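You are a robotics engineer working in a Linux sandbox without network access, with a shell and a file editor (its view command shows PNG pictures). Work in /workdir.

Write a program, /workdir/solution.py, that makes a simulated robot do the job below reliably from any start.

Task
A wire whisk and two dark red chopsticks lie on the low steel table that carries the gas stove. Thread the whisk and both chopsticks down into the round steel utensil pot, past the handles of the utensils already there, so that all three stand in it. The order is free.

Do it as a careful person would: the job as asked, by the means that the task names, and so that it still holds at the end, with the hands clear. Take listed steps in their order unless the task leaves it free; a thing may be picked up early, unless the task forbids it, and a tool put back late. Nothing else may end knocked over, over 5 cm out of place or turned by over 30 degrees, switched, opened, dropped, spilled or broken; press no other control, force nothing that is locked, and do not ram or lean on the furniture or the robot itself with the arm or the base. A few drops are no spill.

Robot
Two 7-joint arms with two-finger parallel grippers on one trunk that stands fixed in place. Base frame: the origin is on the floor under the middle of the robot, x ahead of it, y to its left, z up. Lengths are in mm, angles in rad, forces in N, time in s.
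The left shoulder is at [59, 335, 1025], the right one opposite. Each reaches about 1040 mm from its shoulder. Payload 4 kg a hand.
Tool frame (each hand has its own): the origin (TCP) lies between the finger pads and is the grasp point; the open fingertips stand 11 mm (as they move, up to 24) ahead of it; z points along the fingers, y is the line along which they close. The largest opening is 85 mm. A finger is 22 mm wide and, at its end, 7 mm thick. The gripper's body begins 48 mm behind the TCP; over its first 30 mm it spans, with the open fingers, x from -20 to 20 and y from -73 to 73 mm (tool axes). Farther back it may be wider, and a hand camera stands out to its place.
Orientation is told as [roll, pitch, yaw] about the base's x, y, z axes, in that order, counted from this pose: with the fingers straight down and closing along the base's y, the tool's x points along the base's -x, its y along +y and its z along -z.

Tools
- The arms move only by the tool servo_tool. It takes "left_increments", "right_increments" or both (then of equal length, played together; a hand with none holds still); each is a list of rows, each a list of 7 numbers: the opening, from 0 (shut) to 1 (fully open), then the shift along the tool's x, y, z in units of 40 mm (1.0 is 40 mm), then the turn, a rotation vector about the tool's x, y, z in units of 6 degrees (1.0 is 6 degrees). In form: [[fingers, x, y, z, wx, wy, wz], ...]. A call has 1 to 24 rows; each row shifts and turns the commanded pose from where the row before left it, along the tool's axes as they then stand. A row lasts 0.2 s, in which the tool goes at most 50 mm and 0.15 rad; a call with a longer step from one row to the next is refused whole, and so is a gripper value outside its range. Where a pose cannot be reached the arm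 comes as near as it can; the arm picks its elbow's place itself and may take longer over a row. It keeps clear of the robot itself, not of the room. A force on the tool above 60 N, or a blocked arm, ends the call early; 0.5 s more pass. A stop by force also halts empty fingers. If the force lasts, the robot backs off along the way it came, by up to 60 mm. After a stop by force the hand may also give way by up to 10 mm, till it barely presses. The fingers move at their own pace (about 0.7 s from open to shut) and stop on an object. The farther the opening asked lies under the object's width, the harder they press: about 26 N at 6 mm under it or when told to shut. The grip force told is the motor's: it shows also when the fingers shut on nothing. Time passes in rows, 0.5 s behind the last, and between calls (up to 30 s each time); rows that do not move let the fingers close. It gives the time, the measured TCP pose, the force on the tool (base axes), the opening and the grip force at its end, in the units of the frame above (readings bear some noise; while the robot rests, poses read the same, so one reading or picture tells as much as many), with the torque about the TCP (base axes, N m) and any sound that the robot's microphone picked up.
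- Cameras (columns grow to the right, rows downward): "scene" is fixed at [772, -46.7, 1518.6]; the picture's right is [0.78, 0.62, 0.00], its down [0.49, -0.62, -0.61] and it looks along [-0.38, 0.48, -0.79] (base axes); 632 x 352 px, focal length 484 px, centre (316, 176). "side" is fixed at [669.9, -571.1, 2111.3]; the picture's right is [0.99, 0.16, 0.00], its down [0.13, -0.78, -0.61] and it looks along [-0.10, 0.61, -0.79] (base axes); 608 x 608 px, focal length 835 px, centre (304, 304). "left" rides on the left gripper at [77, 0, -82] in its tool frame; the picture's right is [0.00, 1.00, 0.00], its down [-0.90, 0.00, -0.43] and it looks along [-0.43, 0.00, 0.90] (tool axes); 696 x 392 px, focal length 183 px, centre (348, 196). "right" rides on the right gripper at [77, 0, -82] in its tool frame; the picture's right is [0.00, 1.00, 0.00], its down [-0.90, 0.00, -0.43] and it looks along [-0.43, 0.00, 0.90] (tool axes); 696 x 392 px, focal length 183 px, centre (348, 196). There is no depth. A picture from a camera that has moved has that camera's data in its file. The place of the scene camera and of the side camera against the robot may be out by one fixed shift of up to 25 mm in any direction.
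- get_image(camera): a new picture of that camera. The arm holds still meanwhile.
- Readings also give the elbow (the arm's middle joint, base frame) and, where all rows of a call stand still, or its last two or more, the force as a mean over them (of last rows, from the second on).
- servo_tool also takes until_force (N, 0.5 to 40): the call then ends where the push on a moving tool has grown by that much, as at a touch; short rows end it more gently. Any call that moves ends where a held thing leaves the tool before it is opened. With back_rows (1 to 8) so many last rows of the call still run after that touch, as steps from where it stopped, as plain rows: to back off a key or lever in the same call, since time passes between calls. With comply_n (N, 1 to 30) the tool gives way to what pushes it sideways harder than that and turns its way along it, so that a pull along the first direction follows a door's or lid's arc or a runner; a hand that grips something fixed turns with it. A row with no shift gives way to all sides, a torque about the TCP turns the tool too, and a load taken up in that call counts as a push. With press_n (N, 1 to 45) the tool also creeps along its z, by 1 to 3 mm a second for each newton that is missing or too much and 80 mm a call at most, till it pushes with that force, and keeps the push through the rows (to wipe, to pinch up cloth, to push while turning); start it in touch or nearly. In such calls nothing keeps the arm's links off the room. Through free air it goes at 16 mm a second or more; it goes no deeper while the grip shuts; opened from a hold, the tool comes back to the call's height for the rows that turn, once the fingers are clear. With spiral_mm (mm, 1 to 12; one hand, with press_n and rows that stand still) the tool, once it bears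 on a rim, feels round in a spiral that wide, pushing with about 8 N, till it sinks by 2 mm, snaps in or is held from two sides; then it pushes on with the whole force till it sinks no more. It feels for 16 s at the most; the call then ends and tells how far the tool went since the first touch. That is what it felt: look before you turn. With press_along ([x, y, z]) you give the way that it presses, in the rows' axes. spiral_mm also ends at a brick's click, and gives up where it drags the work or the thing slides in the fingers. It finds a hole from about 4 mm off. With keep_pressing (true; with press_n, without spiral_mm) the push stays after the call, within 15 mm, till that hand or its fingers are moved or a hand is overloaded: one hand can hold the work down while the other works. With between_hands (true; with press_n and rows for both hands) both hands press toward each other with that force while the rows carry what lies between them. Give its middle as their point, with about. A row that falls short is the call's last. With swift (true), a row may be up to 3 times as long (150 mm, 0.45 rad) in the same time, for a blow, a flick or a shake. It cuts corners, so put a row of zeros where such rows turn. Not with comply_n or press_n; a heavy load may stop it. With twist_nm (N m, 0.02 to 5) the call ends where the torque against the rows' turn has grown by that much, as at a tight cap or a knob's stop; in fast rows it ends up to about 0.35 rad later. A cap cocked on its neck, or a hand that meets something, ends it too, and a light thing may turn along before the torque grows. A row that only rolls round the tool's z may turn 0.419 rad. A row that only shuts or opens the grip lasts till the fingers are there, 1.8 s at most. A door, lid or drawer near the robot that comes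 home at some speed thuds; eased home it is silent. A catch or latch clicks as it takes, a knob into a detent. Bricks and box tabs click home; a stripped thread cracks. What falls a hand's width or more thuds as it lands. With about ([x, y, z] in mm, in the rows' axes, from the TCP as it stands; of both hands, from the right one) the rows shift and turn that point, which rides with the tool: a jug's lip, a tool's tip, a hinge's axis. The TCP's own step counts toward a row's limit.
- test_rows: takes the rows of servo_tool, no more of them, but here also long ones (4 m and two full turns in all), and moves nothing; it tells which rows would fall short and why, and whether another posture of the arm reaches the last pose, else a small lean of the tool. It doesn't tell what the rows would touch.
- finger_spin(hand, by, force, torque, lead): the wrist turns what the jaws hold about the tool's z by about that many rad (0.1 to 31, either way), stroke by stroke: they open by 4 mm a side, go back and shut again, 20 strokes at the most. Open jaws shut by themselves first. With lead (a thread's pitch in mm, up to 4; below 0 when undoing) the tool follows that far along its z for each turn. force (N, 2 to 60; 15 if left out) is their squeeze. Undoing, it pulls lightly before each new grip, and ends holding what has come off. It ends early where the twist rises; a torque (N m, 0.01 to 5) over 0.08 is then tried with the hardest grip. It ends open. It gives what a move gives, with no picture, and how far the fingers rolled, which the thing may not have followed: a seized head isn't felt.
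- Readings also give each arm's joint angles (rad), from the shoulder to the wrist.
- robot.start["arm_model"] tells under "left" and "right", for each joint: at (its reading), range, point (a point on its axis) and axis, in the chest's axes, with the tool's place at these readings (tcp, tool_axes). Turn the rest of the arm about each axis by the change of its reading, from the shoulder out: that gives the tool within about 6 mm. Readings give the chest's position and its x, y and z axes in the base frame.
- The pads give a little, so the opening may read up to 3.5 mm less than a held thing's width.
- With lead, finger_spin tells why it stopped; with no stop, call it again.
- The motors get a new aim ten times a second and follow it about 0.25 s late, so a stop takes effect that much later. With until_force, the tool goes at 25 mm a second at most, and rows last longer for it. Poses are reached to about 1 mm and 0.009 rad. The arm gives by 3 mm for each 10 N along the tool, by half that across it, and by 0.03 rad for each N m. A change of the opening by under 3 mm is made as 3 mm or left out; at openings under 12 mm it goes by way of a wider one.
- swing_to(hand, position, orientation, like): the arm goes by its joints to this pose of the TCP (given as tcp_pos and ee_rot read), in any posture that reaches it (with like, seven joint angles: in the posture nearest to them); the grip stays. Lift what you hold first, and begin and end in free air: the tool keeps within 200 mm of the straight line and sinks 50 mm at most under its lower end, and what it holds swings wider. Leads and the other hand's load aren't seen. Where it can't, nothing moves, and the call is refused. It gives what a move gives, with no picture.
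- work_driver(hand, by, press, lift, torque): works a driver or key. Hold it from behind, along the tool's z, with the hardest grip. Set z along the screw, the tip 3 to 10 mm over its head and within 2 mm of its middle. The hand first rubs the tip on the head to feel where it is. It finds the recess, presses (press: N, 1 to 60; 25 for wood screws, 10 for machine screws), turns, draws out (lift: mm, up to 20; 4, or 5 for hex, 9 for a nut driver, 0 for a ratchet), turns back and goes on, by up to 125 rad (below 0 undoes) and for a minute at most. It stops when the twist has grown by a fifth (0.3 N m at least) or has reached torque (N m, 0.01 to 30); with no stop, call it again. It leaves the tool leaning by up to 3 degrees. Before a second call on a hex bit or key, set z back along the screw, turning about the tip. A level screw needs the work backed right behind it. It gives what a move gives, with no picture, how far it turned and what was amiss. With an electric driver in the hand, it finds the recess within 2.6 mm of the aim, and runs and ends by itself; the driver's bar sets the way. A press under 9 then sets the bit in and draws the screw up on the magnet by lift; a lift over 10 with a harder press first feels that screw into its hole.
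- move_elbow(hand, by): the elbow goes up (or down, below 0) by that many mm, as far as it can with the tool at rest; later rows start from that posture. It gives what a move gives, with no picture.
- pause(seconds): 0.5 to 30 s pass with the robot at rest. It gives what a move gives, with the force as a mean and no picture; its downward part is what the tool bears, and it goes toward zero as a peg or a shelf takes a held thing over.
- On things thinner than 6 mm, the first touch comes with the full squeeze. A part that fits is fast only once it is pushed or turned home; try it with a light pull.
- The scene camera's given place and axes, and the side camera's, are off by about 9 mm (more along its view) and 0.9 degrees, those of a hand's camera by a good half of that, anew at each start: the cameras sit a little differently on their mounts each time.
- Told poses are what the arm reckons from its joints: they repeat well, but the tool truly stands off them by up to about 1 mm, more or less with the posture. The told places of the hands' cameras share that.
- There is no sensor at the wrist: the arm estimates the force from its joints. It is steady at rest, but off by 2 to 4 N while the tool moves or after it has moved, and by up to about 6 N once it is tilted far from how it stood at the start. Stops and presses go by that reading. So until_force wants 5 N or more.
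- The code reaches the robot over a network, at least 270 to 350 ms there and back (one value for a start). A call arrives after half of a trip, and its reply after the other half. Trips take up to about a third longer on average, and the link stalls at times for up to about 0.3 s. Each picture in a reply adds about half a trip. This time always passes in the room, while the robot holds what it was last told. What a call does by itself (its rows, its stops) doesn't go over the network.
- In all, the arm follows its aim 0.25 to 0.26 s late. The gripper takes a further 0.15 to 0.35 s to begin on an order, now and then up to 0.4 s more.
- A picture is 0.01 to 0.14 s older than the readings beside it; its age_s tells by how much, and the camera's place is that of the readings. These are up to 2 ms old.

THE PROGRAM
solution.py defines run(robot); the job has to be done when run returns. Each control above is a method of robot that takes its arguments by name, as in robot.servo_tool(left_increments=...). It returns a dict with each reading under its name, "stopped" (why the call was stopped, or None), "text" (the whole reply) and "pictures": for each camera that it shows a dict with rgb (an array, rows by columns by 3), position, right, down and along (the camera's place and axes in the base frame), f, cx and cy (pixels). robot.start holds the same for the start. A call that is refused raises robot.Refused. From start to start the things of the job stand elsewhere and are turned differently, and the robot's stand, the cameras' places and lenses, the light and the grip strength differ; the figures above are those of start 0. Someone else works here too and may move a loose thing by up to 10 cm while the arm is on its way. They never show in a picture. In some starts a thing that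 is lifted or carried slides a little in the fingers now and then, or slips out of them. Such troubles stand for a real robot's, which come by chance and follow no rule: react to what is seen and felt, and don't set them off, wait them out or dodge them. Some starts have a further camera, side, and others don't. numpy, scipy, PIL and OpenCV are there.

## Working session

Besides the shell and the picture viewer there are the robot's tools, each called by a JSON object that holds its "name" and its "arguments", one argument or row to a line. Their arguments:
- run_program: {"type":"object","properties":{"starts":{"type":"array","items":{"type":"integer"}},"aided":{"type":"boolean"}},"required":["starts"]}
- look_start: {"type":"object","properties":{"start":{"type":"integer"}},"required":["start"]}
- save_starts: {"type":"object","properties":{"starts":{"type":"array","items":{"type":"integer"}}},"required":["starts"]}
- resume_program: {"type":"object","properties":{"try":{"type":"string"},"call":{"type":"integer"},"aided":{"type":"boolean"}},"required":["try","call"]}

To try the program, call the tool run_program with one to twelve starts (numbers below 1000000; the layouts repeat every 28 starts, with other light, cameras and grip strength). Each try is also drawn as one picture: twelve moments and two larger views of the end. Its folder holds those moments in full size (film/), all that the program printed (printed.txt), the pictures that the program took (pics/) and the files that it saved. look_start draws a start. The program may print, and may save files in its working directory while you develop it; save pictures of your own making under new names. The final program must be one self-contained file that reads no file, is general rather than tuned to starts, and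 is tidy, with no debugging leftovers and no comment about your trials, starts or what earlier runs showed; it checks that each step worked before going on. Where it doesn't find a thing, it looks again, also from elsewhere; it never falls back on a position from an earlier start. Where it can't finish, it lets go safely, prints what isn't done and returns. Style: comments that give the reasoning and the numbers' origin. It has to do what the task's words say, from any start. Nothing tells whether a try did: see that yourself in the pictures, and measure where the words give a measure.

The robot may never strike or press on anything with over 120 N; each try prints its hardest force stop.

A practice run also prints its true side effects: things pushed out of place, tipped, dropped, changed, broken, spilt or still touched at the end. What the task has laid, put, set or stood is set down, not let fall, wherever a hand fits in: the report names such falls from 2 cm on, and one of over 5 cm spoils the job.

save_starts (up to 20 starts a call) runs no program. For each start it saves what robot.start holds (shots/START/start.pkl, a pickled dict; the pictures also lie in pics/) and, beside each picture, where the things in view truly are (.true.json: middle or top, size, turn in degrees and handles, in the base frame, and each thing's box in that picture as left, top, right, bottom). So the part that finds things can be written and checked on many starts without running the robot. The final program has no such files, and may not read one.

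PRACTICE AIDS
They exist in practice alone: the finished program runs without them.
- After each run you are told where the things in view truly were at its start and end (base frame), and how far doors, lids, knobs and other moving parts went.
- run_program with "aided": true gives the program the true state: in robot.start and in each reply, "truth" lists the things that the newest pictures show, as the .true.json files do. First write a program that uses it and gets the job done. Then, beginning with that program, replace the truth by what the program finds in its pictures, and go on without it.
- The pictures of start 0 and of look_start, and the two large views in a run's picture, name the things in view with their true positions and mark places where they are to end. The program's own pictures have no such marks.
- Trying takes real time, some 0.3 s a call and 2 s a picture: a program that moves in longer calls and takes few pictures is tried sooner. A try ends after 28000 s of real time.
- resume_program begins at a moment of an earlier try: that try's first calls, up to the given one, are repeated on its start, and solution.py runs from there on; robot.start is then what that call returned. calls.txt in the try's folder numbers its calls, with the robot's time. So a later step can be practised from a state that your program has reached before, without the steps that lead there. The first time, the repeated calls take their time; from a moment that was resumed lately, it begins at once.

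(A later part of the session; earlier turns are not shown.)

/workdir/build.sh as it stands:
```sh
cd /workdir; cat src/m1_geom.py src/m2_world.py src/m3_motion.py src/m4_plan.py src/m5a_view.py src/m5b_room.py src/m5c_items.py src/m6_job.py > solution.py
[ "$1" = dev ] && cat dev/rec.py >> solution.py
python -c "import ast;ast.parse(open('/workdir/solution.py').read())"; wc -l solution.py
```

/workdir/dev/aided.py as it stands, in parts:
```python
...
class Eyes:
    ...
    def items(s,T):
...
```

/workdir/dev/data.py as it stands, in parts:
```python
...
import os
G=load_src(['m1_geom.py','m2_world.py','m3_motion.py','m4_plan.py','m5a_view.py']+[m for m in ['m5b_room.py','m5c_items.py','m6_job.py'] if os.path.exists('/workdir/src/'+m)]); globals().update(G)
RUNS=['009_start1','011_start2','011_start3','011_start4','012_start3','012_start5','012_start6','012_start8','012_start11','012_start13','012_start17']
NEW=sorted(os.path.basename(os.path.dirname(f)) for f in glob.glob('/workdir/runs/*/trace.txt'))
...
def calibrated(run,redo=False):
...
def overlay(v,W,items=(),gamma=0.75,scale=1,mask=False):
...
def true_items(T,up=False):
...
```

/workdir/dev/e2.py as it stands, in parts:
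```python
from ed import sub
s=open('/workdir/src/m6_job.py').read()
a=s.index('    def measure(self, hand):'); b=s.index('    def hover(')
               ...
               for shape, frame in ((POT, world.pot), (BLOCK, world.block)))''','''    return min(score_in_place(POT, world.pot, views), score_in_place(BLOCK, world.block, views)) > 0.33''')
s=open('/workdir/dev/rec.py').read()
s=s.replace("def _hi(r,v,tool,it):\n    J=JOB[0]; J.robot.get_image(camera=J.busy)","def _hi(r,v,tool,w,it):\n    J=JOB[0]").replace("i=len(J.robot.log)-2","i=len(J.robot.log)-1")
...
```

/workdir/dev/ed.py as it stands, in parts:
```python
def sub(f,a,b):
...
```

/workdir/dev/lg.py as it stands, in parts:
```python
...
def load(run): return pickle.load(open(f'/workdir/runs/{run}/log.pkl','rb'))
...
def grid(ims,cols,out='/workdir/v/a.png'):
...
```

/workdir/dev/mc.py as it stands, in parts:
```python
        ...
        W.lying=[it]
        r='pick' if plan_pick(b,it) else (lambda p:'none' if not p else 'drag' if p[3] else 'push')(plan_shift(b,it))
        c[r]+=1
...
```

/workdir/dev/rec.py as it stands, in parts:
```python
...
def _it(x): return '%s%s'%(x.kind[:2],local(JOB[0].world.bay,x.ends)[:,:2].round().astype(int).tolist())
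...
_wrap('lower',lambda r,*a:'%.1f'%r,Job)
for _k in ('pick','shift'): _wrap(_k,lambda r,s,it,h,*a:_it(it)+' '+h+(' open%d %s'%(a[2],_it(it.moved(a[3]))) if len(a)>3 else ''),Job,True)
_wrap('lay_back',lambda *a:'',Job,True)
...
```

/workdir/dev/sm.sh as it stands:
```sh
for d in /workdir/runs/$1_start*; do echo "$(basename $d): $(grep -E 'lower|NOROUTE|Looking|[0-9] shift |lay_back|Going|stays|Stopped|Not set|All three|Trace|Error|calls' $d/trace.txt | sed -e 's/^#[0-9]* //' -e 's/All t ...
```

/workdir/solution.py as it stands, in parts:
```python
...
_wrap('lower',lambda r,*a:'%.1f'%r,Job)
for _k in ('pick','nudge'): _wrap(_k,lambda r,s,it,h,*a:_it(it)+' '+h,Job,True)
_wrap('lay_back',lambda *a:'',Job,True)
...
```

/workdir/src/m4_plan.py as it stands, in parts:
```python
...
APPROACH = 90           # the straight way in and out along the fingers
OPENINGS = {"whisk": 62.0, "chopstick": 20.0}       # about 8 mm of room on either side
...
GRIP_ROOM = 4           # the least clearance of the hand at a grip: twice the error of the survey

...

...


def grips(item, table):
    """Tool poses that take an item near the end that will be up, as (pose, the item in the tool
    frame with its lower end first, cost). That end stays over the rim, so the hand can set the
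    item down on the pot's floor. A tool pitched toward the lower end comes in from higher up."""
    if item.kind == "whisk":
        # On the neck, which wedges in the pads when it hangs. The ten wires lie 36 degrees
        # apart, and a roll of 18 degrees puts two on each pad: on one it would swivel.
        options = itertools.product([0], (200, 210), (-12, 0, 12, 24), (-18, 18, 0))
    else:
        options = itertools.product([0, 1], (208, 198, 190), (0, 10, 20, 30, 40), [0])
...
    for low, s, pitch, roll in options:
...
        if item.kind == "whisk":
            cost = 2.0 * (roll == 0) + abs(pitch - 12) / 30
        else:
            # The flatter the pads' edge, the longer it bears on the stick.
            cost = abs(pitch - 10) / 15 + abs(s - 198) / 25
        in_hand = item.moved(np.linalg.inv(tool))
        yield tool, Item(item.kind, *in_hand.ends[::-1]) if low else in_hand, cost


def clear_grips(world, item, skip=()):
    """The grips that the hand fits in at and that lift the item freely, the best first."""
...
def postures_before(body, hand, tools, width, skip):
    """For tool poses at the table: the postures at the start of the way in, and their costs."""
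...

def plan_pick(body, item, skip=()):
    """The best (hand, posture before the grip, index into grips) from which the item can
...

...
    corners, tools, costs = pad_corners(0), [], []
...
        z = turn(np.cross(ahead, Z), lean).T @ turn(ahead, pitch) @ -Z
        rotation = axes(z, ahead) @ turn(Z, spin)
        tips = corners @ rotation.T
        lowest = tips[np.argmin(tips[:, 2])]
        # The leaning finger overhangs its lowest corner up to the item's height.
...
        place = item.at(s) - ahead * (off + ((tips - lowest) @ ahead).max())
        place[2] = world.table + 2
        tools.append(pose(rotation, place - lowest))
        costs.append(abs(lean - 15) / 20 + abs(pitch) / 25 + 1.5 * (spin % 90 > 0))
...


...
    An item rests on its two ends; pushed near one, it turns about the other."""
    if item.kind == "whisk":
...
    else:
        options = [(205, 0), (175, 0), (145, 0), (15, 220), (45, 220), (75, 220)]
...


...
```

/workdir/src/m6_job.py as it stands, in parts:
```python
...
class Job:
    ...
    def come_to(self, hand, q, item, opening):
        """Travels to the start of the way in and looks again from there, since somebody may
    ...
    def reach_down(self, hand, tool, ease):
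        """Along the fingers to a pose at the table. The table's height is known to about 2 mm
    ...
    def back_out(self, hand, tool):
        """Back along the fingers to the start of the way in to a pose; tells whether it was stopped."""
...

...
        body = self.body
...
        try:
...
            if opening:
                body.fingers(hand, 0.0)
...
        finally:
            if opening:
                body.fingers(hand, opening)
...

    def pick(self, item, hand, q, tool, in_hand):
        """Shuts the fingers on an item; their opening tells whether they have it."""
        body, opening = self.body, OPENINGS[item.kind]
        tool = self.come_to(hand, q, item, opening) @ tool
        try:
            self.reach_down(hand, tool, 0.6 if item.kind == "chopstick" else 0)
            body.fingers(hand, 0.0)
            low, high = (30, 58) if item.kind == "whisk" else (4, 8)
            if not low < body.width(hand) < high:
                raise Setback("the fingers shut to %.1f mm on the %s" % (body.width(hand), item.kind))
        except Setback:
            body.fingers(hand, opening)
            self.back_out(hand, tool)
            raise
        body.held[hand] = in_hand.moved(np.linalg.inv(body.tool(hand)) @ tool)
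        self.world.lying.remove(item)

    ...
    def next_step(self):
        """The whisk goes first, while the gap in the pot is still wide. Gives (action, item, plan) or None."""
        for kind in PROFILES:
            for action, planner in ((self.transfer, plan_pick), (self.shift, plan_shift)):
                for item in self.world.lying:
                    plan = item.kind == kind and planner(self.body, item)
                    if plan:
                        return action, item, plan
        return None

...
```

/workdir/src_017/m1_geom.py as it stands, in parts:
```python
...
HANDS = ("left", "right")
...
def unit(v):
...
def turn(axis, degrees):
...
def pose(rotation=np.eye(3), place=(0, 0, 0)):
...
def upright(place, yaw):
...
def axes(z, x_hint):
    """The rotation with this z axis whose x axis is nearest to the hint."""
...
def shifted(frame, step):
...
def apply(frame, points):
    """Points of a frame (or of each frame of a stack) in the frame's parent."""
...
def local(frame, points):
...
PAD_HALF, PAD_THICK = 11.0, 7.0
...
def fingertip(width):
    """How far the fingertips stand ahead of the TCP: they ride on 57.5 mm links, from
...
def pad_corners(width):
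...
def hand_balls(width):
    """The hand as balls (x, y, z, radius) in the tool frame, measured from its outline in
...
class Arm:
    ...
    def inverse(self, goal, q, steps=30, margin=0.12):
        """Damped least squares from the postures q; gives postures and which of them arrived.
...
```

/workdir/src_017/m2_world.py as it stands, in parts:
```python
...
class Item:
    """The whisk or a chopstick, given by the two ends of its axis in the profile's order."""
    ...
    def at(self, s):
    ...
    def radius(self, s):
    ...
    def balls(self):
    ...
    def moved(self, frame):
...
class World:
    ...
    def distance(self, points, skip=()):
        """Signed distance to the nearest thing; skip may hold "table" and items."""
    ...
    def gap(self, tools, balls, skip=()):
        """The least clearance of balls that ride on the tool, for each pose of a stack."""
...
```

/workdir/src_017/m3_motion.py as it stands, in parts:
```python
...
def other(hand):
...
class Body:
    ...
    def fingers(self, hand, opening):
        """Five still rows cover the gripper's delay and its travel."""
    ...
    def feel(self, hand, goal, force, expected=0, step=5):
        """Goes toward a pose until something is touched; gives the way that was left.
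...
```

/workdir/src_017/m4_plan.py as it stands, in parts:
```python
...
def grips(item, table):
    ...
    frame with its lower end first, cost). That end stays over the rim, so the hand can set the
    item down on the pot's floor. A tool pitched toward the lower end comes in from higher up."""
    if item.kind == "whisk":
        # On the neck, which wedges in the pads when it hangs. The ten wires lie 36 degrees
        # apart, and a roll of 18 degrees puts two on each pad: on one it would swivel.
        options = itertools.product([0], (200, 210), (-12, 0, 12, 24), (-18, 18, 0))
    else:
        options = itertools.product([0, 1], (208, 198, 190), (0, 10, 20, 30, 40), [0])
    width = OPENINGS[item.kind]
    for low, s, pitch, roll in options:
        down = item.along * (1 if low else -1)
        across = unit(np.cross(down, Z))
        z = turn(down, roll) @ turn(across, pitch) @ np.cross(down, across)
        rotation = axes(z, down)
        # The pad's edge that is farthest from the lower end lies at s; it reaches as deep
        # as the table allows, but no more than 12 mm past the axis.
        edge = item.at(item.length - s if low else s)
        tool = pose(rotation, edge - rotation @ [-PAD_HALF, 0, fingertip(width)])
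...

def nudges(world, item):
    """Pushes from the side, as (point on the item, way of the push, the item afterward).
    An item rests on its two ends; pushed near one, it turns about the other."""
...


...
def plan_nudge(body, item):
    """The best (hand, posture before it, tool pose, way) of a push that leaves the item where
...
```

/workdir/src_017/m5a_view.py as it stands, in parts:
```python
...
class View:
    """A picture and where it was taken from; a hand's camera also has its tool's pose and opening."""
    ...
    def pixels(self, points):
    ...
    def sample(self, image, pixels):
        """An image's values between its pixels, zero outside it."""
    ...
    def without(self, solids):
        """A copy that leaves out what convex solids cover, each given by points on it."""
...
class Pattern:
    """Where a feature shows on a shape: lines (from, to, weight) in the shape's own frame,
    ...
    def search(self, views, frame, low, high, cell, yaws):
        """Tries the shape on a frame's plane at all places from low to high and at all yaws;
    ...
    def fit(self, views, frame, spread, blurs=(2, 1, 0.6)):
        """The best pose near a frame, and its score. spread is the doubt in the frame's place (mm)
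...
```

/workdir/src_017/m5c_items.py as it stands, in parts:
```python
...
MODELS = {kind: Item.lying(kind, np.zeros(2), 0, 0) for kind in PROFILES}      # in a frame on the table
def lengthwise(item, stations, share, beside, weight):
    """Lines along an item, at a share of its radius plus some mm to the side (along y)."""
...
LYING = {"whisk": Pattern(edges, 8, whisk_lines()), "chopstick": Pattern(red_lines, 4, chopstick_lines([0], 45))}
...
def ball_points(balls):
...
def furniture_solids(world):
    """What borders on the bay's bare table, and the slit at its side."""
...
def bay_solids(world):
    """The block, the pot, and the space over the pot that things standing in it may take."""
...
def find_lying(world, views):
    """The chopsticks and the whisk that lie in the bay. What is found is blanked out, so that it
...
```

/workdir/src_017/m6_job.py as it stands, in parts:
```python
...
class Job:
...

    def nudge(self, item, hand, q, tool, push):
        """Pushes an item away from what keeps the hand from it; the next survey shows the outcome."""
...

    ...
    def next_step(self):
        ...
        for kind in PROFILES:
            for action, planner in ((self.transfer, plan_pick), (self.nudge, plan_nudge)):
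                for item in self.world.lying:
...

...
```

```bash
cd /workdir && cp -r src src_017 && cd dev && cat > e4.py <<'E'
from ed import sub
s=open('/workdir/src/m4_plan.py').read()
a=s.index('def nudges(')
s=s[:a]+'''def pushing_tools(world, item, s, ahead):
    """Poses of the shut hand beside an item, PUSH_GAP off it and 2 mm over the table, with their
    costs. Leaning the way it pushes, the hand gets in beside a wall."""
    corners, tools, costs = pad_corners(0), [], []
    for lean, pitch, spin in itertools.product((5, 15, 25, 35, 45), (-25, 0, 25), range(0, 360, 45)):
        z = turn(np.cross(ahead, Z), lean).T @ turn(ahead, pitch) @ -Z
        rotation = axes(z, ahead) @ turn(Z, spin)
        tips = corners @ rotation.T
        lowest = tips[np.argmin(tips[:, 2])]
        # The leaning finger overhangs its lowest corner up to the item's height.
        off = item.radius(s) + PUSH_GAP + (item.at(s)[2] - world.table) * np.tan(np.radians(lean))
        place = item.at(s) - ahead * (off + ((tips - lowest) @ ahead).max())
        place[2] = world.table + 2
        tools.append(pose(rotation, place - lowest))
        costs.append(abs(lean - 15) / 20 + abs(pitch) / 25 + 1.5 * (spin % 90 > 0))
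    return np.array(tools), np.array(costs)


def pushes(world, item):
    """Pushes from the side, as (opening, tool poses, their costs, the hand's move, the item afterward).
    An item rests on its two ends; pushed near one, it turns about the other."""
    if item.kind == "whisk":
        options = [(130, 10), (160, 10), (180, 10), (30, 237), (60, 237)]
    else:
        options = [(205, 0), (175, 0), (145, 0), (15, 220), (45, 220), (75, 220)]
    for (s, rest), side in itertools.product(options, (1, -1)):
        ahead, pivot = side * unit(np.cross(item.along, Z)), item.at(rest)
        tools, costs = pushing_tools(world, item, s, ahead)
        for length in (20, 35, 50, 65, 85):
            angle = np.degrees(np.arctan(-side * length / (s - rest)))
            yield (0.0, tools, costs, pose(place=(length + PUSH_GAP) * ahead),
                   item.moved(upright(pivot, angle) @ pose(place=-pivot)))


def drags(world, item):
    """Like pushes, for drawing the whisk over the table by its handle, where the hand is slimmer
    than on the wires and may lean more."""
    tools, costs = [], []
    for s, pitch, roll in itertools.product((115, 90, 65, 40), (0, -20, 20, -40, 40), (0, -12, 12, -24, 24)):
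        for way in (1, -1):
            tool = tool_on(item.at(s + 11 * way - 11), -way * item.along, pitch, roll, HANDLE_OPENING, world.table + 2)
            if fingertip(20) - local(tool, item.at(s - 11))[2] > 3:        # the shut pads reach past the axis
                tools.append(tool)
                costs.append(abs(s - 115) / 100 + abs(pitch) / 40 + abs(roll) / 20)
    pivot = item.at(70)
    for heading, length, angle in itertools.product(range(0, 360, 45), (40, 80, 130, 180), (0, -25, 25)):
        move = upright(pivot + turn(Z, heading) @ item.along * [length, length, 0], angle) @ pose(place=-pivot)
        yield HANDLE_OPENING, np.array(tools), np.array(costs), move, item.moved(move)


def plan_shift(body, item):
    """The best (hand, posture before it, tool pose, opening, the hand's move) that shifts an item on the
    table to where it can be taken, or None."""
    world, skip, options = body.world, ("table", item), []

    def room(tools, move, width):
        stages = [tools + share * (move @ tools - tools) for share in (0, 0.4, 0.8, 1.1)]
        return np.min([world.gap(shifted(stage, -back * stage[:, :3, 2]), hand_balls(width), skip)
                       for stage in stages for back in (0, APPROACH / 2, APPROACH)], 0)

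    def in_the_open(after):
        """Neither pressed against anything on the way, nor brought toward the table's front edge."""
        way = np.linspace(item.balls(), after.balls(), 6)
        gaps = (world.distance(way[..., :3], skip) - way[..., 3]).min(1)
        front = local(world.bay, way[[0, -1], :, :3])[..., 0].min(1)
        return gaps.min() >= min(gaps[0], 4) - 1 and front[1] >= min(front[0], 30) - 1

    for width, tools, costs, move, after in itertools.chain(
            pushes(world, item), drags(world, item) if item.kind == "whisk" else ()):
        found = in_the_open(after) and clear_grips(world, after, (item,))
        if found:
            spare = room(tools, move, width)
            costs = costs + np.maximum(12 - spare, 0) / 3 + found[0][2] + np.abs(after.ends - item.ends).mean() / 50
            keep = [i for i in np.argsort(costs) if spare[i] >= GRIP_ROOM][:24]
            if keep:
                options.append((costs[keep], tools[keep], width, move, after))
    for costs, tools, width, move, after in sorted(options, key=lambda option: option[0][0])[:12]:
        plans = []
        for hand in body.hands:
            q, strain = postures_before(body, hand, tools, width, skip)
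            strain[~body.arms[hand].inverse(move @ tools, q, steps=12)[1]] = np.inf
            i = np.argmin(strain + costs)
            plans.append((strain[i] + costs[i], hand, q[i], tools[i], width, move))
        best = min(plans, key=lambda plan: plan[0])
        if np.isfinite(best[0]) and plan_pick(body, after, (item,)):
            return best[1:]
    return None
'''
open('/workdir/src/m4_plan.py','w').write(s)
sub('m4_plan.py','''GRIP_ROOM = 4 ''','''HANDLE_OPENING = 34.0
PUSH_GAP = 6            # between a pushing finger and the item, as it comes down
GRIP_ROOM = 4 ''')
sub('m4_plan.py','''def grips(item, table):''','''def tool_on(point, toward, pitch, roll, width, floor):
    """A tool pose astride a lying item, with its x along the item and the pads' rear edge at a point
    of the axis. It reaches as deep as the floor allows, but no more than 12 mm past the axis."""
    across = unit(np.cross(toward, Z))
    z = turn(toward, roll) @ turn(across, pitch) @ np.cross(toward, across)
    rotation = axes(z, toward)
    tool = pose(rotation, point - rotation @ [-PAD_HALF, 0, fingertip(width)])
    spare = apply(tool, pad_corners(width))[:, 2].min() - floor
    return shifted(tool, z * min(spare / -z[2], 12))


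def grips(item, table):''')
s=open('/workdir/src/m4_plan.py').read()
a=s.index('    width = OPENINGS[item.kind]\n    for low'); b=s.index('        if item.kind == "whisk":\n            cost = 2.0')
s=s[:a]+'''    floor = table + (2 if item.kind == "whisk" else 0.5)
    for low, s, pitch, roll in options:
        tool = tool_on(item.at(item.length - s if low else s), item.along * (1 if low else -1),
                       pitch, roll, OPENINGS[item.kind], floor)
'''+s[b:]
open('/workdir/src/m4_plan.py','w').write(s)
s=open('/workdir/src/m6_job.py').read()
a=s.index('    def nudge('); b=s.index('    def pick(')
s=s[:a]+'''    def shift(self, item, hand, q, tool, opening, move):
        """Pushes an item, or with open fingers takes and draws it, away from what keeps the hand from
        its proper grip; the next survey shows the outcome."""
        body = self.body
        seen = self.come_to(hand, q, item, opening)
        try:
            self.reach_down(hand, seen @ tool, 1.3 if item.kind == "chopstick" else 0)
            if opening:
                body.fingers(hand, 0.0)
            body.feel(hand, seen @ move @ np.linalg.inv(seen) @ body.tool(hand), 8, step=4)
        finally:
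            if opening:
                body.fingers(hand, opening)
            self.back_out(hand, seen @ tool if body.tool(hand)[2, 3] > tool[2, 3] + 8 else body.tool(hand))

'''+s[b:]
s=s.replace('(self.nudge, plan_nudge)','(self.shift, plan_shift)')
open('/workdir/src/m6_job.py','w').write(s)
s=open('/workdir/dev/rec.py').read().replace("('pick','nudge')","('pick','shift')").replace("_it(it)+' '+h,Job,True)","_it(it)+' '+h+(' open%d %s'%(a[2],_it(it.moved(a[3]))) if len(a)>3 else ''),Job,True)")
open('/workdir/dev/rec.py','w').write(s)
s=open('/workdir/dev/mc.py').read().replace("""'nudge' if plan_nudge(b,it) else 'drag' if 'plan_drag' in G and plan_drag(b,it) else 'none'""","""(lambda p:'none' if not p else 'drag' if p[3] else 'push')(plan_shift(b,it))""")
open('/workdir/dev/mc.py','w').write(s)
E
python e4.py; sed -i 's/|nudge|/|[0-9] shift |/' sm.sh; (OMP_NUM_THREADS=1 python mc.py 017_start36 whisk 120 > /tmp/w.txt 2>&1 &  OMP_NUM_THREADS=1 python mc.py 017_start36 chopstick 160 > /tmp/c.txt 2>&1; wait); cat /tmp/w.txt /tmp/c.txt
```

```text
[[352, 364], [64, 340]] 0
[[52, 45], [341, 42]] 0
[[412, 49], [123, 32]] 0
[[-14, 364], [271, 313]] 0
[[162, 10], [450, 27]] 0
[[423, 26], [142, 93]] 0
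[[390, 36], [101, 29]] 0
[[281, 12], [-8, 12]] 0
[[157, 45], [446, 38]] 0
[[171, 72], [459, 59]] 0
Counter({'pick': 96, 'none': 10, 'drag': 7, 'push': 7}) 77s
[[115, 371], [334, 349]] 0
[[206, 363], [426, 353]] 0
[[196, 14], [416, 23]] 0
[[423, 343], [204, 362]] 0
[[353, 20], [134, 4]] 0
[[261, 358], [41, 349]] 0
[[358, 339], [139, 358]] 0
Counter({'pick': 120, 'push': 33, 'none': 7}) 127s
```

```bash
cd /workdir/dev && cat > w36.py <<'E'
from data import *
run=sys.argv[1]; upto=int(sys.argv[2]); W=world(run); V,M=calibrated(run)
S=[v for v in V if v.cam in HANDS and v.i<=upto][-3:]
T=true_items(sum([v.truth for v in S],[])); I=find_lying(W,S)
for it in T+I: print(it.kind,local(W.bay,it.ends).round().tolist())
t=[t for t in T if t.kind=='whisk'][0]; f=[t for t in I if t.kind=='whisk'][0]
ims=[]
for v in S:
    im=overlay(v,None,scale=4)
    for it,c in ((t,(0,255,0)),(f,(0,0,255))):
        for p in v.pixels(it.at([0,60,120,180,237,289])): cv2.circle(im,tuple((p*4+1.5).round().astype(int).tolist()),2,c,-1)
    c=(v.pixels(t.middle)*4).round().astype(int); im=cv2.copyMakeBorder(im,400,400,400,400,0)[c[1]+80:c[1]+720,c[0]+80:c[0]+720]; ims.append(im)
grid(ims,3)
E
python w36.py 017_start36 78
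```

```text
whisk [[339.0, 322.0, 9.0], [51.0, 338.0, 30.0]]
chopstick [[68.0, 51.0, 3.0], [288.0, 35.0, 3.0]]
chopstick [[240.0, 130.0, 3.0], [20.0, 130.0, 3.0]]
chopstick [[288.0, 35.0, 3.0], [68.0, 49.0, 3.0]]
chopstick [[19.0, 130.0, 3.0], [239.0, 129.0, 3.0]]
whisk [[343.0, 329.0, 9.0], [54.0, 331.0, 30.0]]
```

View /workdir/v/a.png

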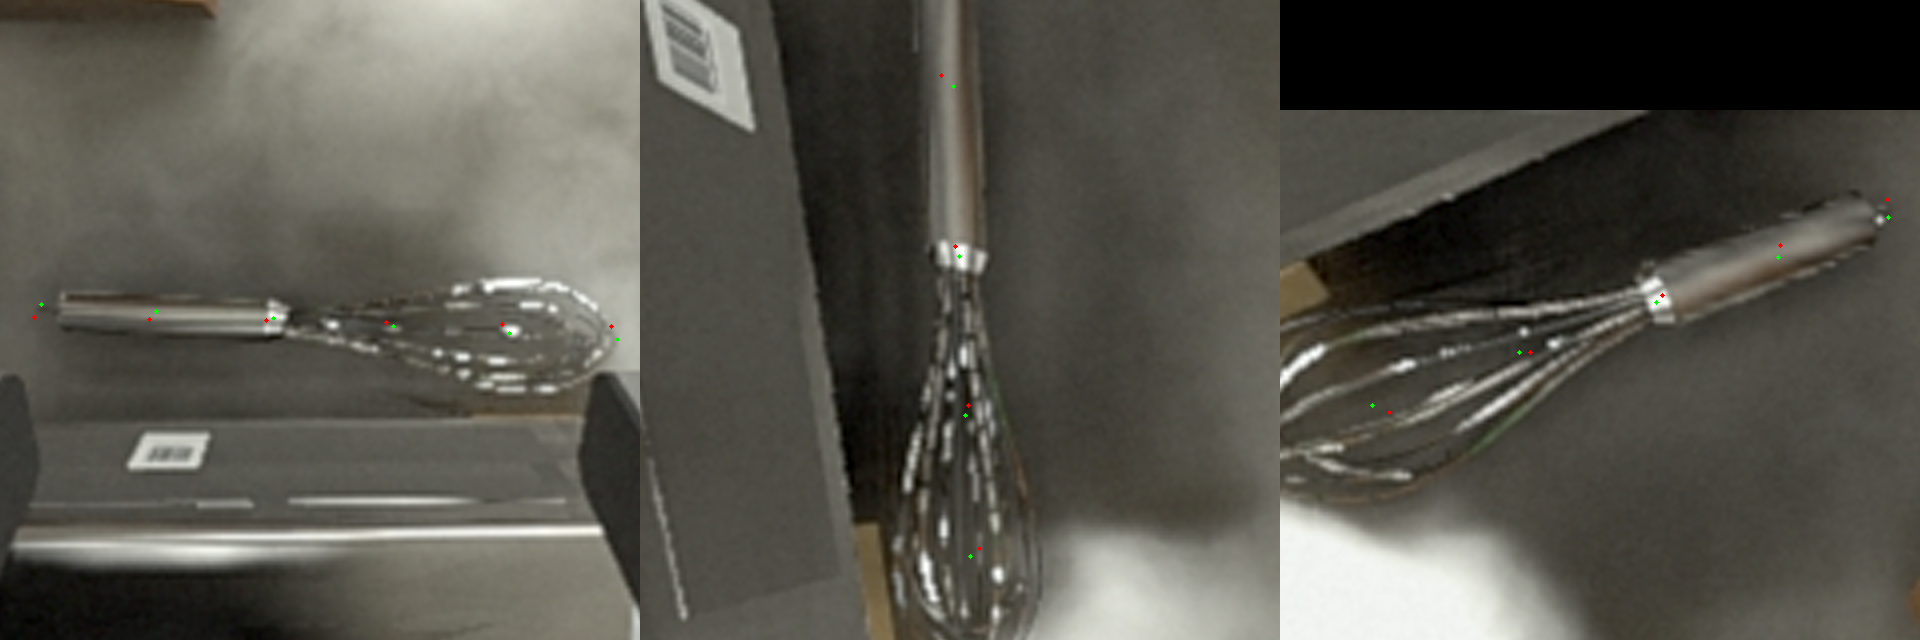

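```bash
cd /workdir/dev && cat > wc.py <<'E'
from data import *
CASES=[]
f='/workdir/v/wcases.pkl'
def build():
    out=[]
    for run in [r for r in NEW if r[:3] in('015','016','017')]:
        W=world(run); V,M=calibrated(run)
        for line in open(f'/workdir/runs/{run}/trace.txt'):
            if 'find_lying n3' in line and 'wh[' in line:
                i=int(line.split()[0][1:]); S=[v for v in V if v.cam in HANDS and v.i<=i][-3:]
                T=[t for t in true_items(sum([v.truth for v in S],[])) if t.kind=='whisk']
                if len(T)==1 and not any(o[0]==run and np.linalg.norm(o[2]-T[0].ends)<5 for o in out):
                    out.append((run,i,T[0].ends,[(dict(rgb=v.rgb,along=v.pose[:3,2],right=v.pose[:3,0],position=v.pose[:3,3],f=v.focal,cx=v.centre[0]+.5,cy=v.centre[1]+.5)) for v in S]))
    pickle.dump(out,open(f,'wb'))
if not os.path.exists(f): build()
def cases():
    for run,i,e,P in pickle.load(open(f,'rb')):
        W=world(run); S=[View(p,None,85).without(bay_solids(W)).without(furniture_solids(W)) for p in P]
        yield run,i,W,Item('whisk',*e),S
def errs(t,F):
    it=MODELS['whisk'].moved(F); return [*np.cross(t.along,it.at([60,205])-t.at([60,205]))[:,2],(it.middle-t.middle)@t.along]
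if __name__=='__main__':
    P=LYING['whisk']; A=[];B=[];C=[]
    for run,i,W,t,S in cases():
        frames,scores=P.search(S,W.bay,(0,5),(620,375),4,np.arange(0,360,4))
        F0=frames[np.argmax(scores)]
        F,s=P.fit(S,F0,(5,2,0,0,0,1.5)); FT=pose(axes(Z,t.along),[*t.middle[:2],W.table])
        F2,s2=P.fit(S,FT,(2,1,0,0,0,.5),(1,.6))
        F3,s3=max((P.fit(S,F0,(5,3,0,0,0,3),b) for b in ((2,1,.6),(1,1,.6),(1,.6,.6))),key=lambda x:x[1])
        A.append(errs(t,F)); B.append(errs(t,F2)); C.append(errs(t,F3))
        if np.abs([A[-1][:2],C[-1][:2]]).max()>2.2: print(run[4:],i,np.round(A[-1],1),'%.2f'%s,np.round(B[-1],1),'%.2f'%s2,np.round(C[-1],1),'%.2f'%s3)
    for Q in (A,B,C): print(len(Q),np.mean(Q,0).round(1),np.std(Q,0).round(1),np.abs(Q).max(0).round(1))
E
timeout 570 python wc.py
```

```text
start0 79 [-5.7 -2.4 -3.5] 0.22 [-3.  -3.3 -1.7] 0.22 [-4.7 -4.  -3.1] 0.23
start0 103 [-4.2  1.3 -4.4] 0.24 [-2.  -1.2  1.6] 0.22 [-4.7  1.7 -4.1] 0.24
start15 77 [243.6 274.2 -44.8] 0.20 [-0.4  1.4 -3.4] 0.22 [244.  274.3 -44.9] 0.20
start15 109 [ 7.1  0.9 -1.6] 0.22 [ 1.7  1.4 -0.9] 0.21 [ 5.8  1.2 -2. ] 0.22
start17 94 [ 4.6  4.  -2.6] 0.27 [ 3.7  3.6 -2.5] 0.27 [ 4.3  4.1 -2.7] 0.27
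start19 81 [ 1.9  2.2 -1.5] 0.25 [ 1.6  1.8 -1.4] 0.25 [-3.8  1.  -1.3] 0.25
start20 80 [-1.  -6.4 -4. ] 0.25 [-2.1 -0.2 -3.4] 0.23 [-1.  -6.4 -3.9] 0.25
start21 77 [-4.2 -1.  -1.8] 0.26 [-3.3 -1.4 -1.6] 0.26 [-3.8 -1.5 -1.7] 0.26
start22 77 [-2.8  2.4 -2.3] 0.22 [ 1.4  0.5 -1. ] 0.21 [-2.6  2.3 -2.3] 0.22
start23 99 [-3.4 -0.2 -3.7] 0.29 [-3.2 -0.  -1.7] 0.29 [-4.1 -0.3  4.1] 0.29
start23 126 [-8.5 -2.6  0.9] 0.30 [-4.5 -2.4  0.5] 0.27 [-8.5 -2.6  1. ] 0.30
start23 151 [-9.6 -2.4 -3.5] 0.31 [-4.  -2.8 -3. ] 0.27 [-9.5 -2.4 -3.6] 0.31
start24 78 [321.7 268.6  14.2] 0.18 [-0.5 -1.6 -4.9] 0.23 [321.7 268.8  14.2] 0.18
start25 78 [-1.6 -2.1 -2.1] 0.25 [-0.8 -0.4 -1.9] 0.25 [-5.6  1.3 -2.6] 0.26
start26 77 [-6.3  0.6 -0.8] 0.29 [ 1.6  1.4 -1.2] 0.30 [ 1.8  1.5 -1.2] 0.30
start27 111 [-4.5  0.7 -3. ] 0.24 [ 0.7  0.8 -2.7] 0.23 [-5.7  1.7 -3.3] 0.25
start29 104 [ 9.9 -0.  -2.3] 0.28 [ 1.5  1.1 -1.7] 0.25 [10.1 -0.1 -2.2] 0.28
start29 129 [15.2  2.3 -2.3] 0.26 [ 4.7  3.3 -2.4] 0.22 [15.3  2.  -2.4] 0.26
start31 78 [-4.4 -1.5 -1.4] 0.27 [-4.1 -2.2 -1.4] 0.27 [-4.4 -1.5 -1.4] 0.27
start32 82 [-1.6 -2.  -0.3] 0.23 [-1.4 -1.6 -0.3] 0.23 [-4.  -1.3 -0.9] 0.23
start33 80 [-3.4  0.7 -1.1] 0.27 [ 1.3  2.  -2.7] 0.26 [-3.9  0.9 -1.2] 0.27
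start33 113 [ 6.6  1.5 -0.6] 0.25 [ 2.2  0.7 -1.5] 0.22 [ 6.5  1.5 -0.6] 0.25
start33 138 [-16.4   2.1  -0.9] 0.26 [-4.4  0.4  0.3] 0.19 [-16.9   2.   -0.7] 0.26
start34 76 [-4.1  0.2 -1.3] 0.23 [ 0.4  1.2 -3.4] 0.23 [-4.4 -1.3 -0.7] 0.24
start35 79 [-2.9  0.3  5.9] 0.29 [-2.2  0.3  5.3] 0.29 [-2.9  0.5  5.7] 0.29
start36 78 [-4.   2.6 -3.5] 0.29 [ 0.1 -0.3 -3.5] 0.29 [-4.   2.6 -3.5] 0.29
start38 78 [-1.8 -0.3 -1.1] 0.25 [-1.5 -0.2 -1. ] 0.24 [-3.7 -1.  -4.6] 0.25
start40 98 [-283.6 -224.8  -91.5] 0.20 [ 0.1  0.9 -1. ] 0.18 [-286.  -224.   -92.7] 0.20
38 [ 6.   8.4 -5.1] [80.  71.7 16.1] [321.7 274.2  91.5]
38 [-0.6  0.1 -1.7] [2.1 1.5 1.7] [4.7 3.6 5.3]
38 [ 5.7  8.4 -5. ] [80.2 71.7 16.3] [321.7 274.3  92.7]
```

```bash
cd /workdir/dev && cat > wv.py <<'E'
from wc import *
ims=[]; P=LYING['whisk']
for run,i,W,t,S in cases():
    if '%s:%d'%(run[9:],i) not in sys.argv[1:]: continue
    FT=pose(axes(Z,t.along),[*t.middle[:2],W.table]); f=MODELS['whisk'].moved(P.fit(S,FT,(5,3,0,0,0,3))[0])
    for v in S:
        xs=np.arange(-170,170,.7); ys=np.arange(-55,55,.7)
        g=apply(FT,np.stack(np.broadcast_arrays(xs,ys[:,None],9+21*(xs+144.5)/289),-1))
        im=v.sample(cv2.cvtColor(v.rgb,cv2.COLOR_RGB2BGR).astype(np.float32)*(.5+.5*v.free[...,None]),v.pixels(g)); im=(255*(im/255)**.75).astype(np.uint8)
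        for it,c in ((t,(0,255,0)),(f,(0,0,255))):
            for p in local(FT,it.at([0,60,120,180,237,289])): cv2.circle(im,(int((p[0]+170)/.7),int((p[1]+55)/.7)),2,c,-1)
        cv2.putText(im,'%s %d'%(run[9:],i),(2,15),0,.5,(0,0,255)); ims.append(im)
grid(ims,3)
E
python wv.py 29:129 33:138 23:151 29:104 20:80 40:98 0:79
```

```text
(no output)
```

View /workdir/v/a.png

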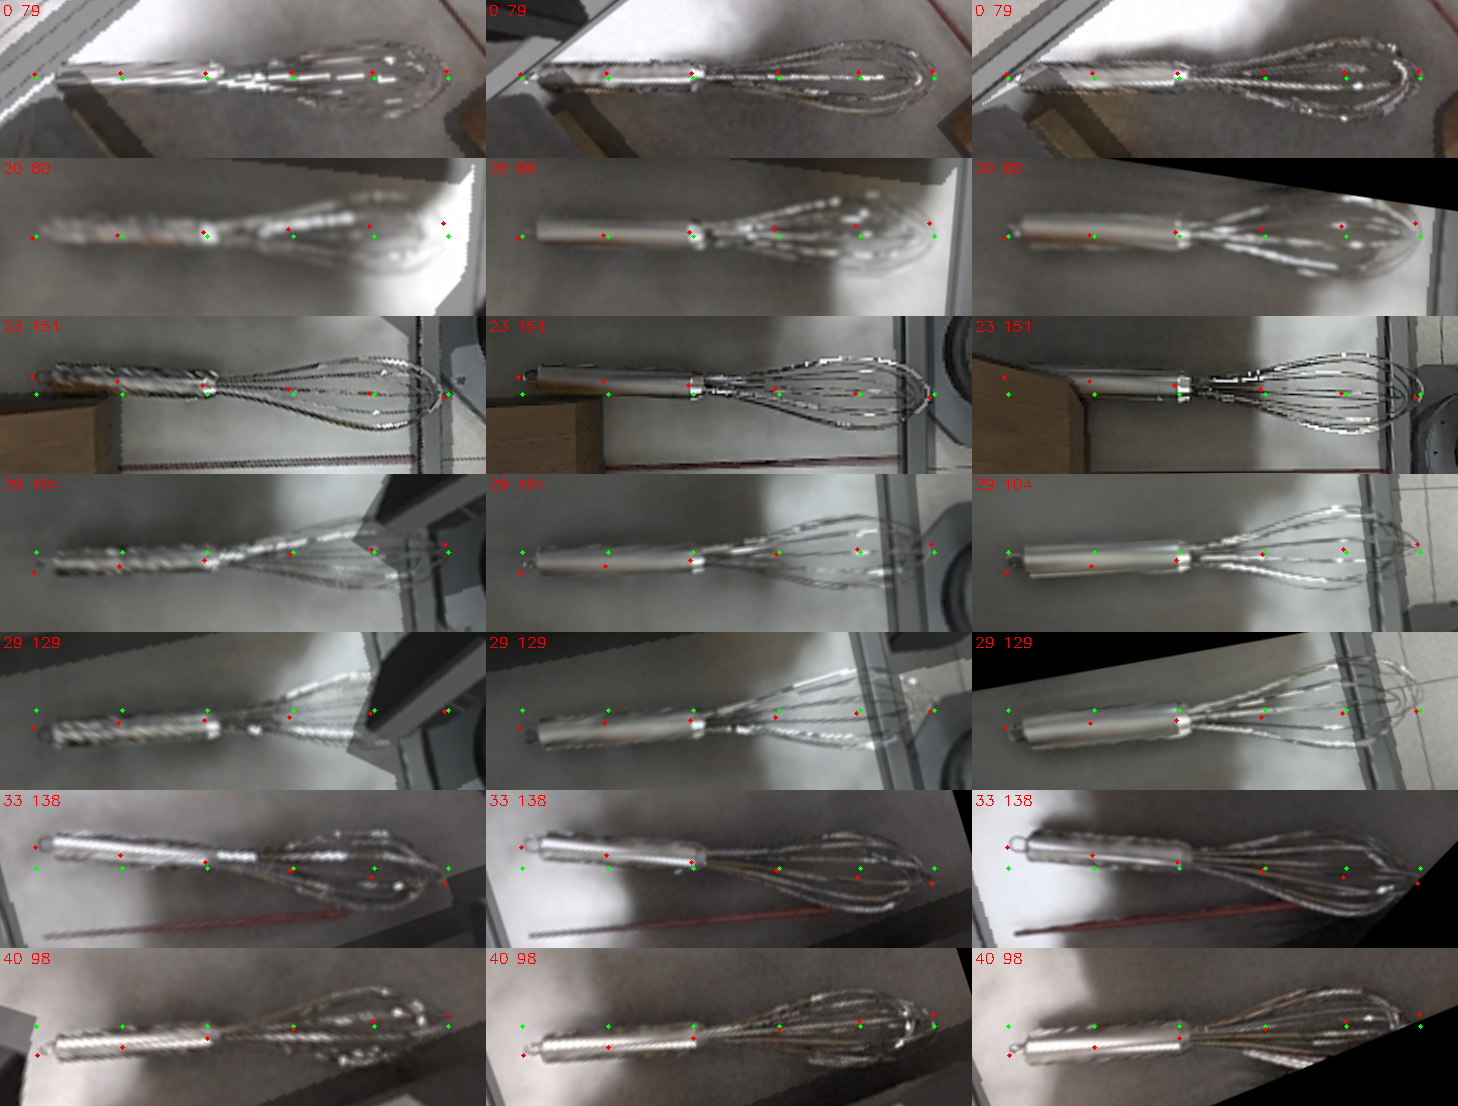

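```bash
cd /workdir/dev && cat > wc2.py <<'E'
from wc import *
def lines(hs,ws,hn,wn,hr=10):
    item, handle, wires = MODELS["whisk"], [16, 116], [140, 176, 216, 237, 262, 280]
    L = [(item.at(s) - Y * item.radius(s), item.at(s) + Y * item.radius(s), 2) for s in (13, 120, 129, 284)]
    for side in (-1, 1):
        for sh,w in hs: L+=lengthwise(item,handle,side*sh,0,w)
        for sh,w in ws: L+=lengthwise(item,wires,side*sh,0,w)
        for b,w in hn: L+=lengthwise(item,handle,side,side*b,w)
        for b,w in wn: L+=lengthwise(item,wires,side,side*b,w)
        L += lengthwise(item, [-12, 8], 0, side * 7, -1) + lengthwise(item, [292, 310], 0, side * 10, -1)
    return Pattern(edges,8,L)
VAR={'now':LYING['whisk'],
 'out':lines([(1,1)],[(.95,1)],[(6,-1)],[(6,-1)]),
 'out11':lines([(1.1,1)],[(1,1)],[(7,-1)],[(7,-1)]),
 'fill':lines([(1.05,.6),(.65,.4),(.22,.4)],[(1,.6),(.7,.4),(.25,.4)],[(6,-.7),(11,-.4)],[(6,-.7),(11,-.4)]),
 'fill2':lines([(1.15,1),(.7,.3),(.25,.3)],[(1,1),(.75,.3),(.25,.3)],[(7,-1)],[(7,-1)])}
R={k:[] for k in VAR}; names=[]
for run,i,W,t,S in cases():
    L=load(run); tt=[x for j in range(i-12,i+1) for x in L[j][2].get('truth',[]) if x['name']=='whisk'][-1]
    hp=np.array(tt['handles'][0]); c=np.array(tt['centre'])
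    FT=pose(axes(Z,(c-hp)*[1,1,0]),[*c[:2],W.table])
    F0=LYING['whisk'].fit(S,FT@upright((2,-2,0),1),(5,2,0,0,0,1.5))[0]; names.append('%s:%d'%(run[9:],i))
    for k,P in VAR.items():
        F,s=P.fit(S,F0,(3,2,0,0,0,1.5),(1.5,1,.6))
        R[k].append([local(F,hp)[1],local(F,c)[1],local(F,c)[0],s*10])
for k,Q in R.items():
    Q=np.array(Q); print(k,np.mean(Q,0).round(1),np.std(Q,0).round(1),np.abs(Q).max(0).round(1),Q[:,3].min().round(1),[names[j] for j in np.argsort(-abs(Q[:,0]))[:3]])
E
timeout 570 python wc2.py
```

```text
now [0.6 0.5 2.3 2.6] [2.1 2.7 1.8 0.2] [4.5 6.  6.  3.1] 2.2 ['29:104', '0:79', '33:138']
out [0.3 0.3 2.3 1.7] [1.6 2.6 1.8 0.3] [4.6 6.1 5.8 2.7] 1.2 ['33:138', '24:78', '0:79']
out11 [0.3 0.6 1.8 1.6] [1.4 2.7 2.  0.3] [4.1 6.4 5.5 2.9] 1.0 ['0:79', '24:78', '17:94']
fill [0.2 0.6 2.4 2.2] [1.2 2.6 1.8 0.2] [4.2 6.2 5.4 2.7] 1.8 ['0:79', '24:78', '29:129']
fill2 [0.2 0.7 2.1 2.2] [1.2 2.7 1.8 0.3] [4.  6.6 5.5 3.1] 1.8 ['0:79', '24:78', '29:129']
```

```bash
cd /workdir/dev && cat > wc3.py <<'E'
from data import *
src=open('wc2.py').read(); exec(src[src.index('def lines'):src.index("R={k")])
part=int(sys.argv[1]); res=[]
for run in [r for r in NEW if r[:3] in('015','016','017')][part::2]:
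    W=world(run); V,M=calibrated(run); seen=set()
    for line in open(f'/workdir/runs/{run}/trace.txt'):
        if 'find_lying n3' not in line: continue
        has='wh[' in line; key=(has,line.count('ch['))
        if key in seen or key==(False,1): continue
        seen.add(key)
        i=int(line.split()[0][1:]); S=[v.without(bay_solids(W)).without(furniture_solids(W)) for v in V if v.cam in HANDS and v.i<=i and v.i>i-25][-3:]
        for e in __import__('re').findall(r'ch(\[\[.*?\]\])',line):
            it=Item('chopstick',*apply(W.bay,np.c_[eval(e),[3,3]])); S=[v.without([ball_points(it.balls()+[0,0,0,1])]) for v in S]
        r=[]
        for k in ('now','fill'):
            P=VAR[k]; fr,sc=P.search(S,W.bay,(0,5),(620,375),4,np.arange(0,360,4)); F,s=P.fit(S,fr[np.argmax(sc)],(5,2,0,0,0,1.5)); r.append((s,F))
        res.append((has,r[0][0],r[1][0],np.linalg.norm(apply(r[0][1],[100,0,0])-apply(r[1][1],[100,0,0]))))
R=np.array(res)
for has in (1,0):
    Q=R[R[:,0]==has]; print(has,len(Q),[np.sort(Q[:,j])[:4].round(3) if has else np.sort(Q[:,j])[-4:].round(3) for j in (1,2)],Q[:,3].max().round() if has else '')
E
(OMP_NUM_THREADS=1 timeout 570 python wc3.py 0 > /tmp/w.txt 2>&1 &  OMP_NUM_THREADS=1 timeout 570 python wc3.py 1 > /tmp/c.txt 2>&1; wait); cat /tmp/w.txt /tmp/c.txt
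```

```text
1 16 [array([0.218, 0.222, 0.226, 0.228]), array([0.176, 0.183, 0.188, 0.194])] 3.0
0 26 [array([0.126, 0.128, 0.138, 0.21 ]), array([0.11 , 0.114, 0.117, 0.162])] 
1 13 [array([0.218, 0.229, 0.248, 0.251]), array([0.185, 0.199, 0.208, 0.212])] 4.0
0 26 [array([0.121, 0.124, 0.126, 0.127]), array([0.115, 0.115, 0.116, 0.13 ])] 
```

```bash
cd /workdir && sh build.sh dev; for a in "33 113 200" "34 76 130" "38 78 115"; do set -- $a; echo == $1; awk -v a=$2 -v b=$3 '{n=$1; sub("#","",n); if (n+0>=a && n+0<=b || $1 !~ /#/) print}' runs/017_start$1/trace.txt | grep -v score_in | cut -c1-150; done; echo == 32; grep -E "held_item|lower|  #" runs/017_start32/trace.txt | cut -c1-150
```

```text
1593 solution.py
== 33
Looking again: a swing ended early: the hand is empty.
#113 find_lying n3 ch[[39, 291], [252, 346]] ch[[20, 50], [240, 51]] wh[[58, 200], [346, 221]]
#113 nudge wh[[58, 200], [346, 221]] left
#121 lying_shift [6.7, -0.0]
#138 find_lying n3 ch[[38, 291], [251, 346]] ch[[20, 50], [240, 50]] wh[[60, 220], [321, 343]]
#138 pick wh[[60, 220], [321, 343]] left
#146 lying_shift [4.2, -4.9]
#160 held_item p-12.2 y-0.3 tip[194, -1, -32] -> p-6.3 y-0.3 tip[197, -1, -12] 0.22 w42.4 foot[9, 27, 178]
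#163 held_item p-6.3 y-0.3 tip[197, -1, -12] -> p-6.8 y-0.3 tip[197, -1, -11] 0.27 w42.4 foot[-9, 20, 129]
#166 lower -7.8
#185 find_lying n3 ch[[39, 291], [252, 346]] ch[[20, 50], [240, 50]]
#185 pick ch[[39, 291], [252, 346]] left
#191 lying_shift [0.3, -0.7]
  #197 servo l t517 [506.3, 133.0, 765.8] F [2, -2, 0] w 0.0  stopped in row 7 (left hand): the held thing left the tool; the commanded pose is now th
#198 lay_back 
Looking again: a swing ended early: the hand is empty.
All three stand in the pot.
calls 335 t 857.0 cpu 68
== 34
#76 find_lying n3 ch[[315, 304], [95, 313]] ch[[106, 23], [326, 37]] wh[[35, 225], [324, 232]]
#76 pick wh[[35, 225], [324, 232]] right
#90 lying_shift [0.7, 5.2]
#102 held_item p-12.0 y-0.1 tip[185, 0, -27] -> p-9.0 y-0.1 tip[187, 0, -17] 0.15 w42.0 foot[1, 22, 179]
#105 held_item p-9.0 y-0.1 tip[187, 0, -17] -> p14.1 y-0.1 tip[183, 0, 58] 0.13 w42.0 foot[63, 33, 140]
#105 lower 127.9
#107 held_item p14.1 y-0.1 tip[183, 0, 58] -> p-10.4 y-0.1 tip[186, 0, -22] 0.16 w42.0 foot[-15, 20, 181]
#111 held_item p-10.4 y-0.1 tip[186, 0, -22] -> p-10.9 y-0.1 tip[186, 0, -23] 0.17 w42.0 foot[-11, 20, 180]
#114 held_item p-10.9 y-0.1 tip[186, 0, -23] -> p-10.3 y-0.1 tip[186, 0, -20] 0.13 w42.0 foot[-8, 20, 129]
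#117 lower -0.1
Looking again: a swing ended early: the hand is empty.
All three stand in the pot.
calls 308 t 725.3 cpu 68
== 38
#78 find_lying n3 ch[[20, 130], [240, 130]] ch[[312, 12], [95, 46]] wh[[310, 365], [40, 263]]
#78 pick wh[[310, 365], [40, 263]] right
#87 lying_shift [3.8, -1.8]
#100 held_item p12.1 y-0.1 tip[195, 0, 52] -> p13.5 y-0.1 tip[194, 0, 57] 0.24 w41.2 foot[-5, 22, 179]
#103 held_item p13.5 y-0.1 tip[194, 0, 57] -> p14.9 y-0.1 tip[192, 0, 61] 0.19 w41.2 foot[-6, 21, 130]
#106 lower -17.0
All three stand in the pot.
calls 243 t 588.7 cpu 55
== 32
#108 held_item p12.1 y-0.2 tip[194, -1, 52] -> p17.7 y-0.2 tip[189, -1, 70] 0.19 w42.3 foot[7, 27, 178]
#111 held_item p17.7 y-0.2 tip[189, -1, 70] -> p17.6 y-0.2 tip[189, -1, 69] 0.27 w42.3 foot[-12, 18, 129]
#114 lower -7.3
  #143 servo l t371 [548.5, -69.0, 781.5] F [-1, 0, 0] w 0.0  stopped in row 6 (left hand): the held thing left the tool; the commanded pose is now th
#176 held_item p20.1 y-0.1 tip[174, 0, 89] -> p23.8 y-0.1 tip[172, 0, 94] 0.53 w6.0 foot[-16, 2, 180]
#179 held_item p23.8 y-0.1 tip[172, 0, 94] -> p25.2 y-0.1 tip[171, 0, 96] 0.55 w6.0 foot[-20, 3, 129]
#182 lower 94.1
#184 held_item p25.2 y-0.1 tip[171, 0, 96] -> p25.1 y-0.1 tip[171, 0, 96] 0.57 w6.0 foot[-19, 3, 180]
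#188 held_item p25.1 y-0.1 tip[171, 0, 96] -> p25.0 y-0.1 tip[171, 0, 96] 0.55 w6.0 foot[-23, 2, 180]
#191 held_item p25.0 y-0.1 tip[171, 0, 96] -> p24.9 y-0.1 tip[172, 0, 95] 0.55 w6.0 foot[-23, 2, 131]
#194 lower -0.2
#233 held_item p10.0 y-0.2 tip[184, 0, 57] -> p10.2 y-0.2 tip[184, 0, 55] 0.43 w6.0 foot[-25, 0, 181]
#236 held_item p10.2 y-0.2 tip[184, 0, 55] -> p10.4 y-0.2 tip[184, 0, 55] 0.28 w6.0 foot[-21, 2, 131]
#238 lower 4.4
```

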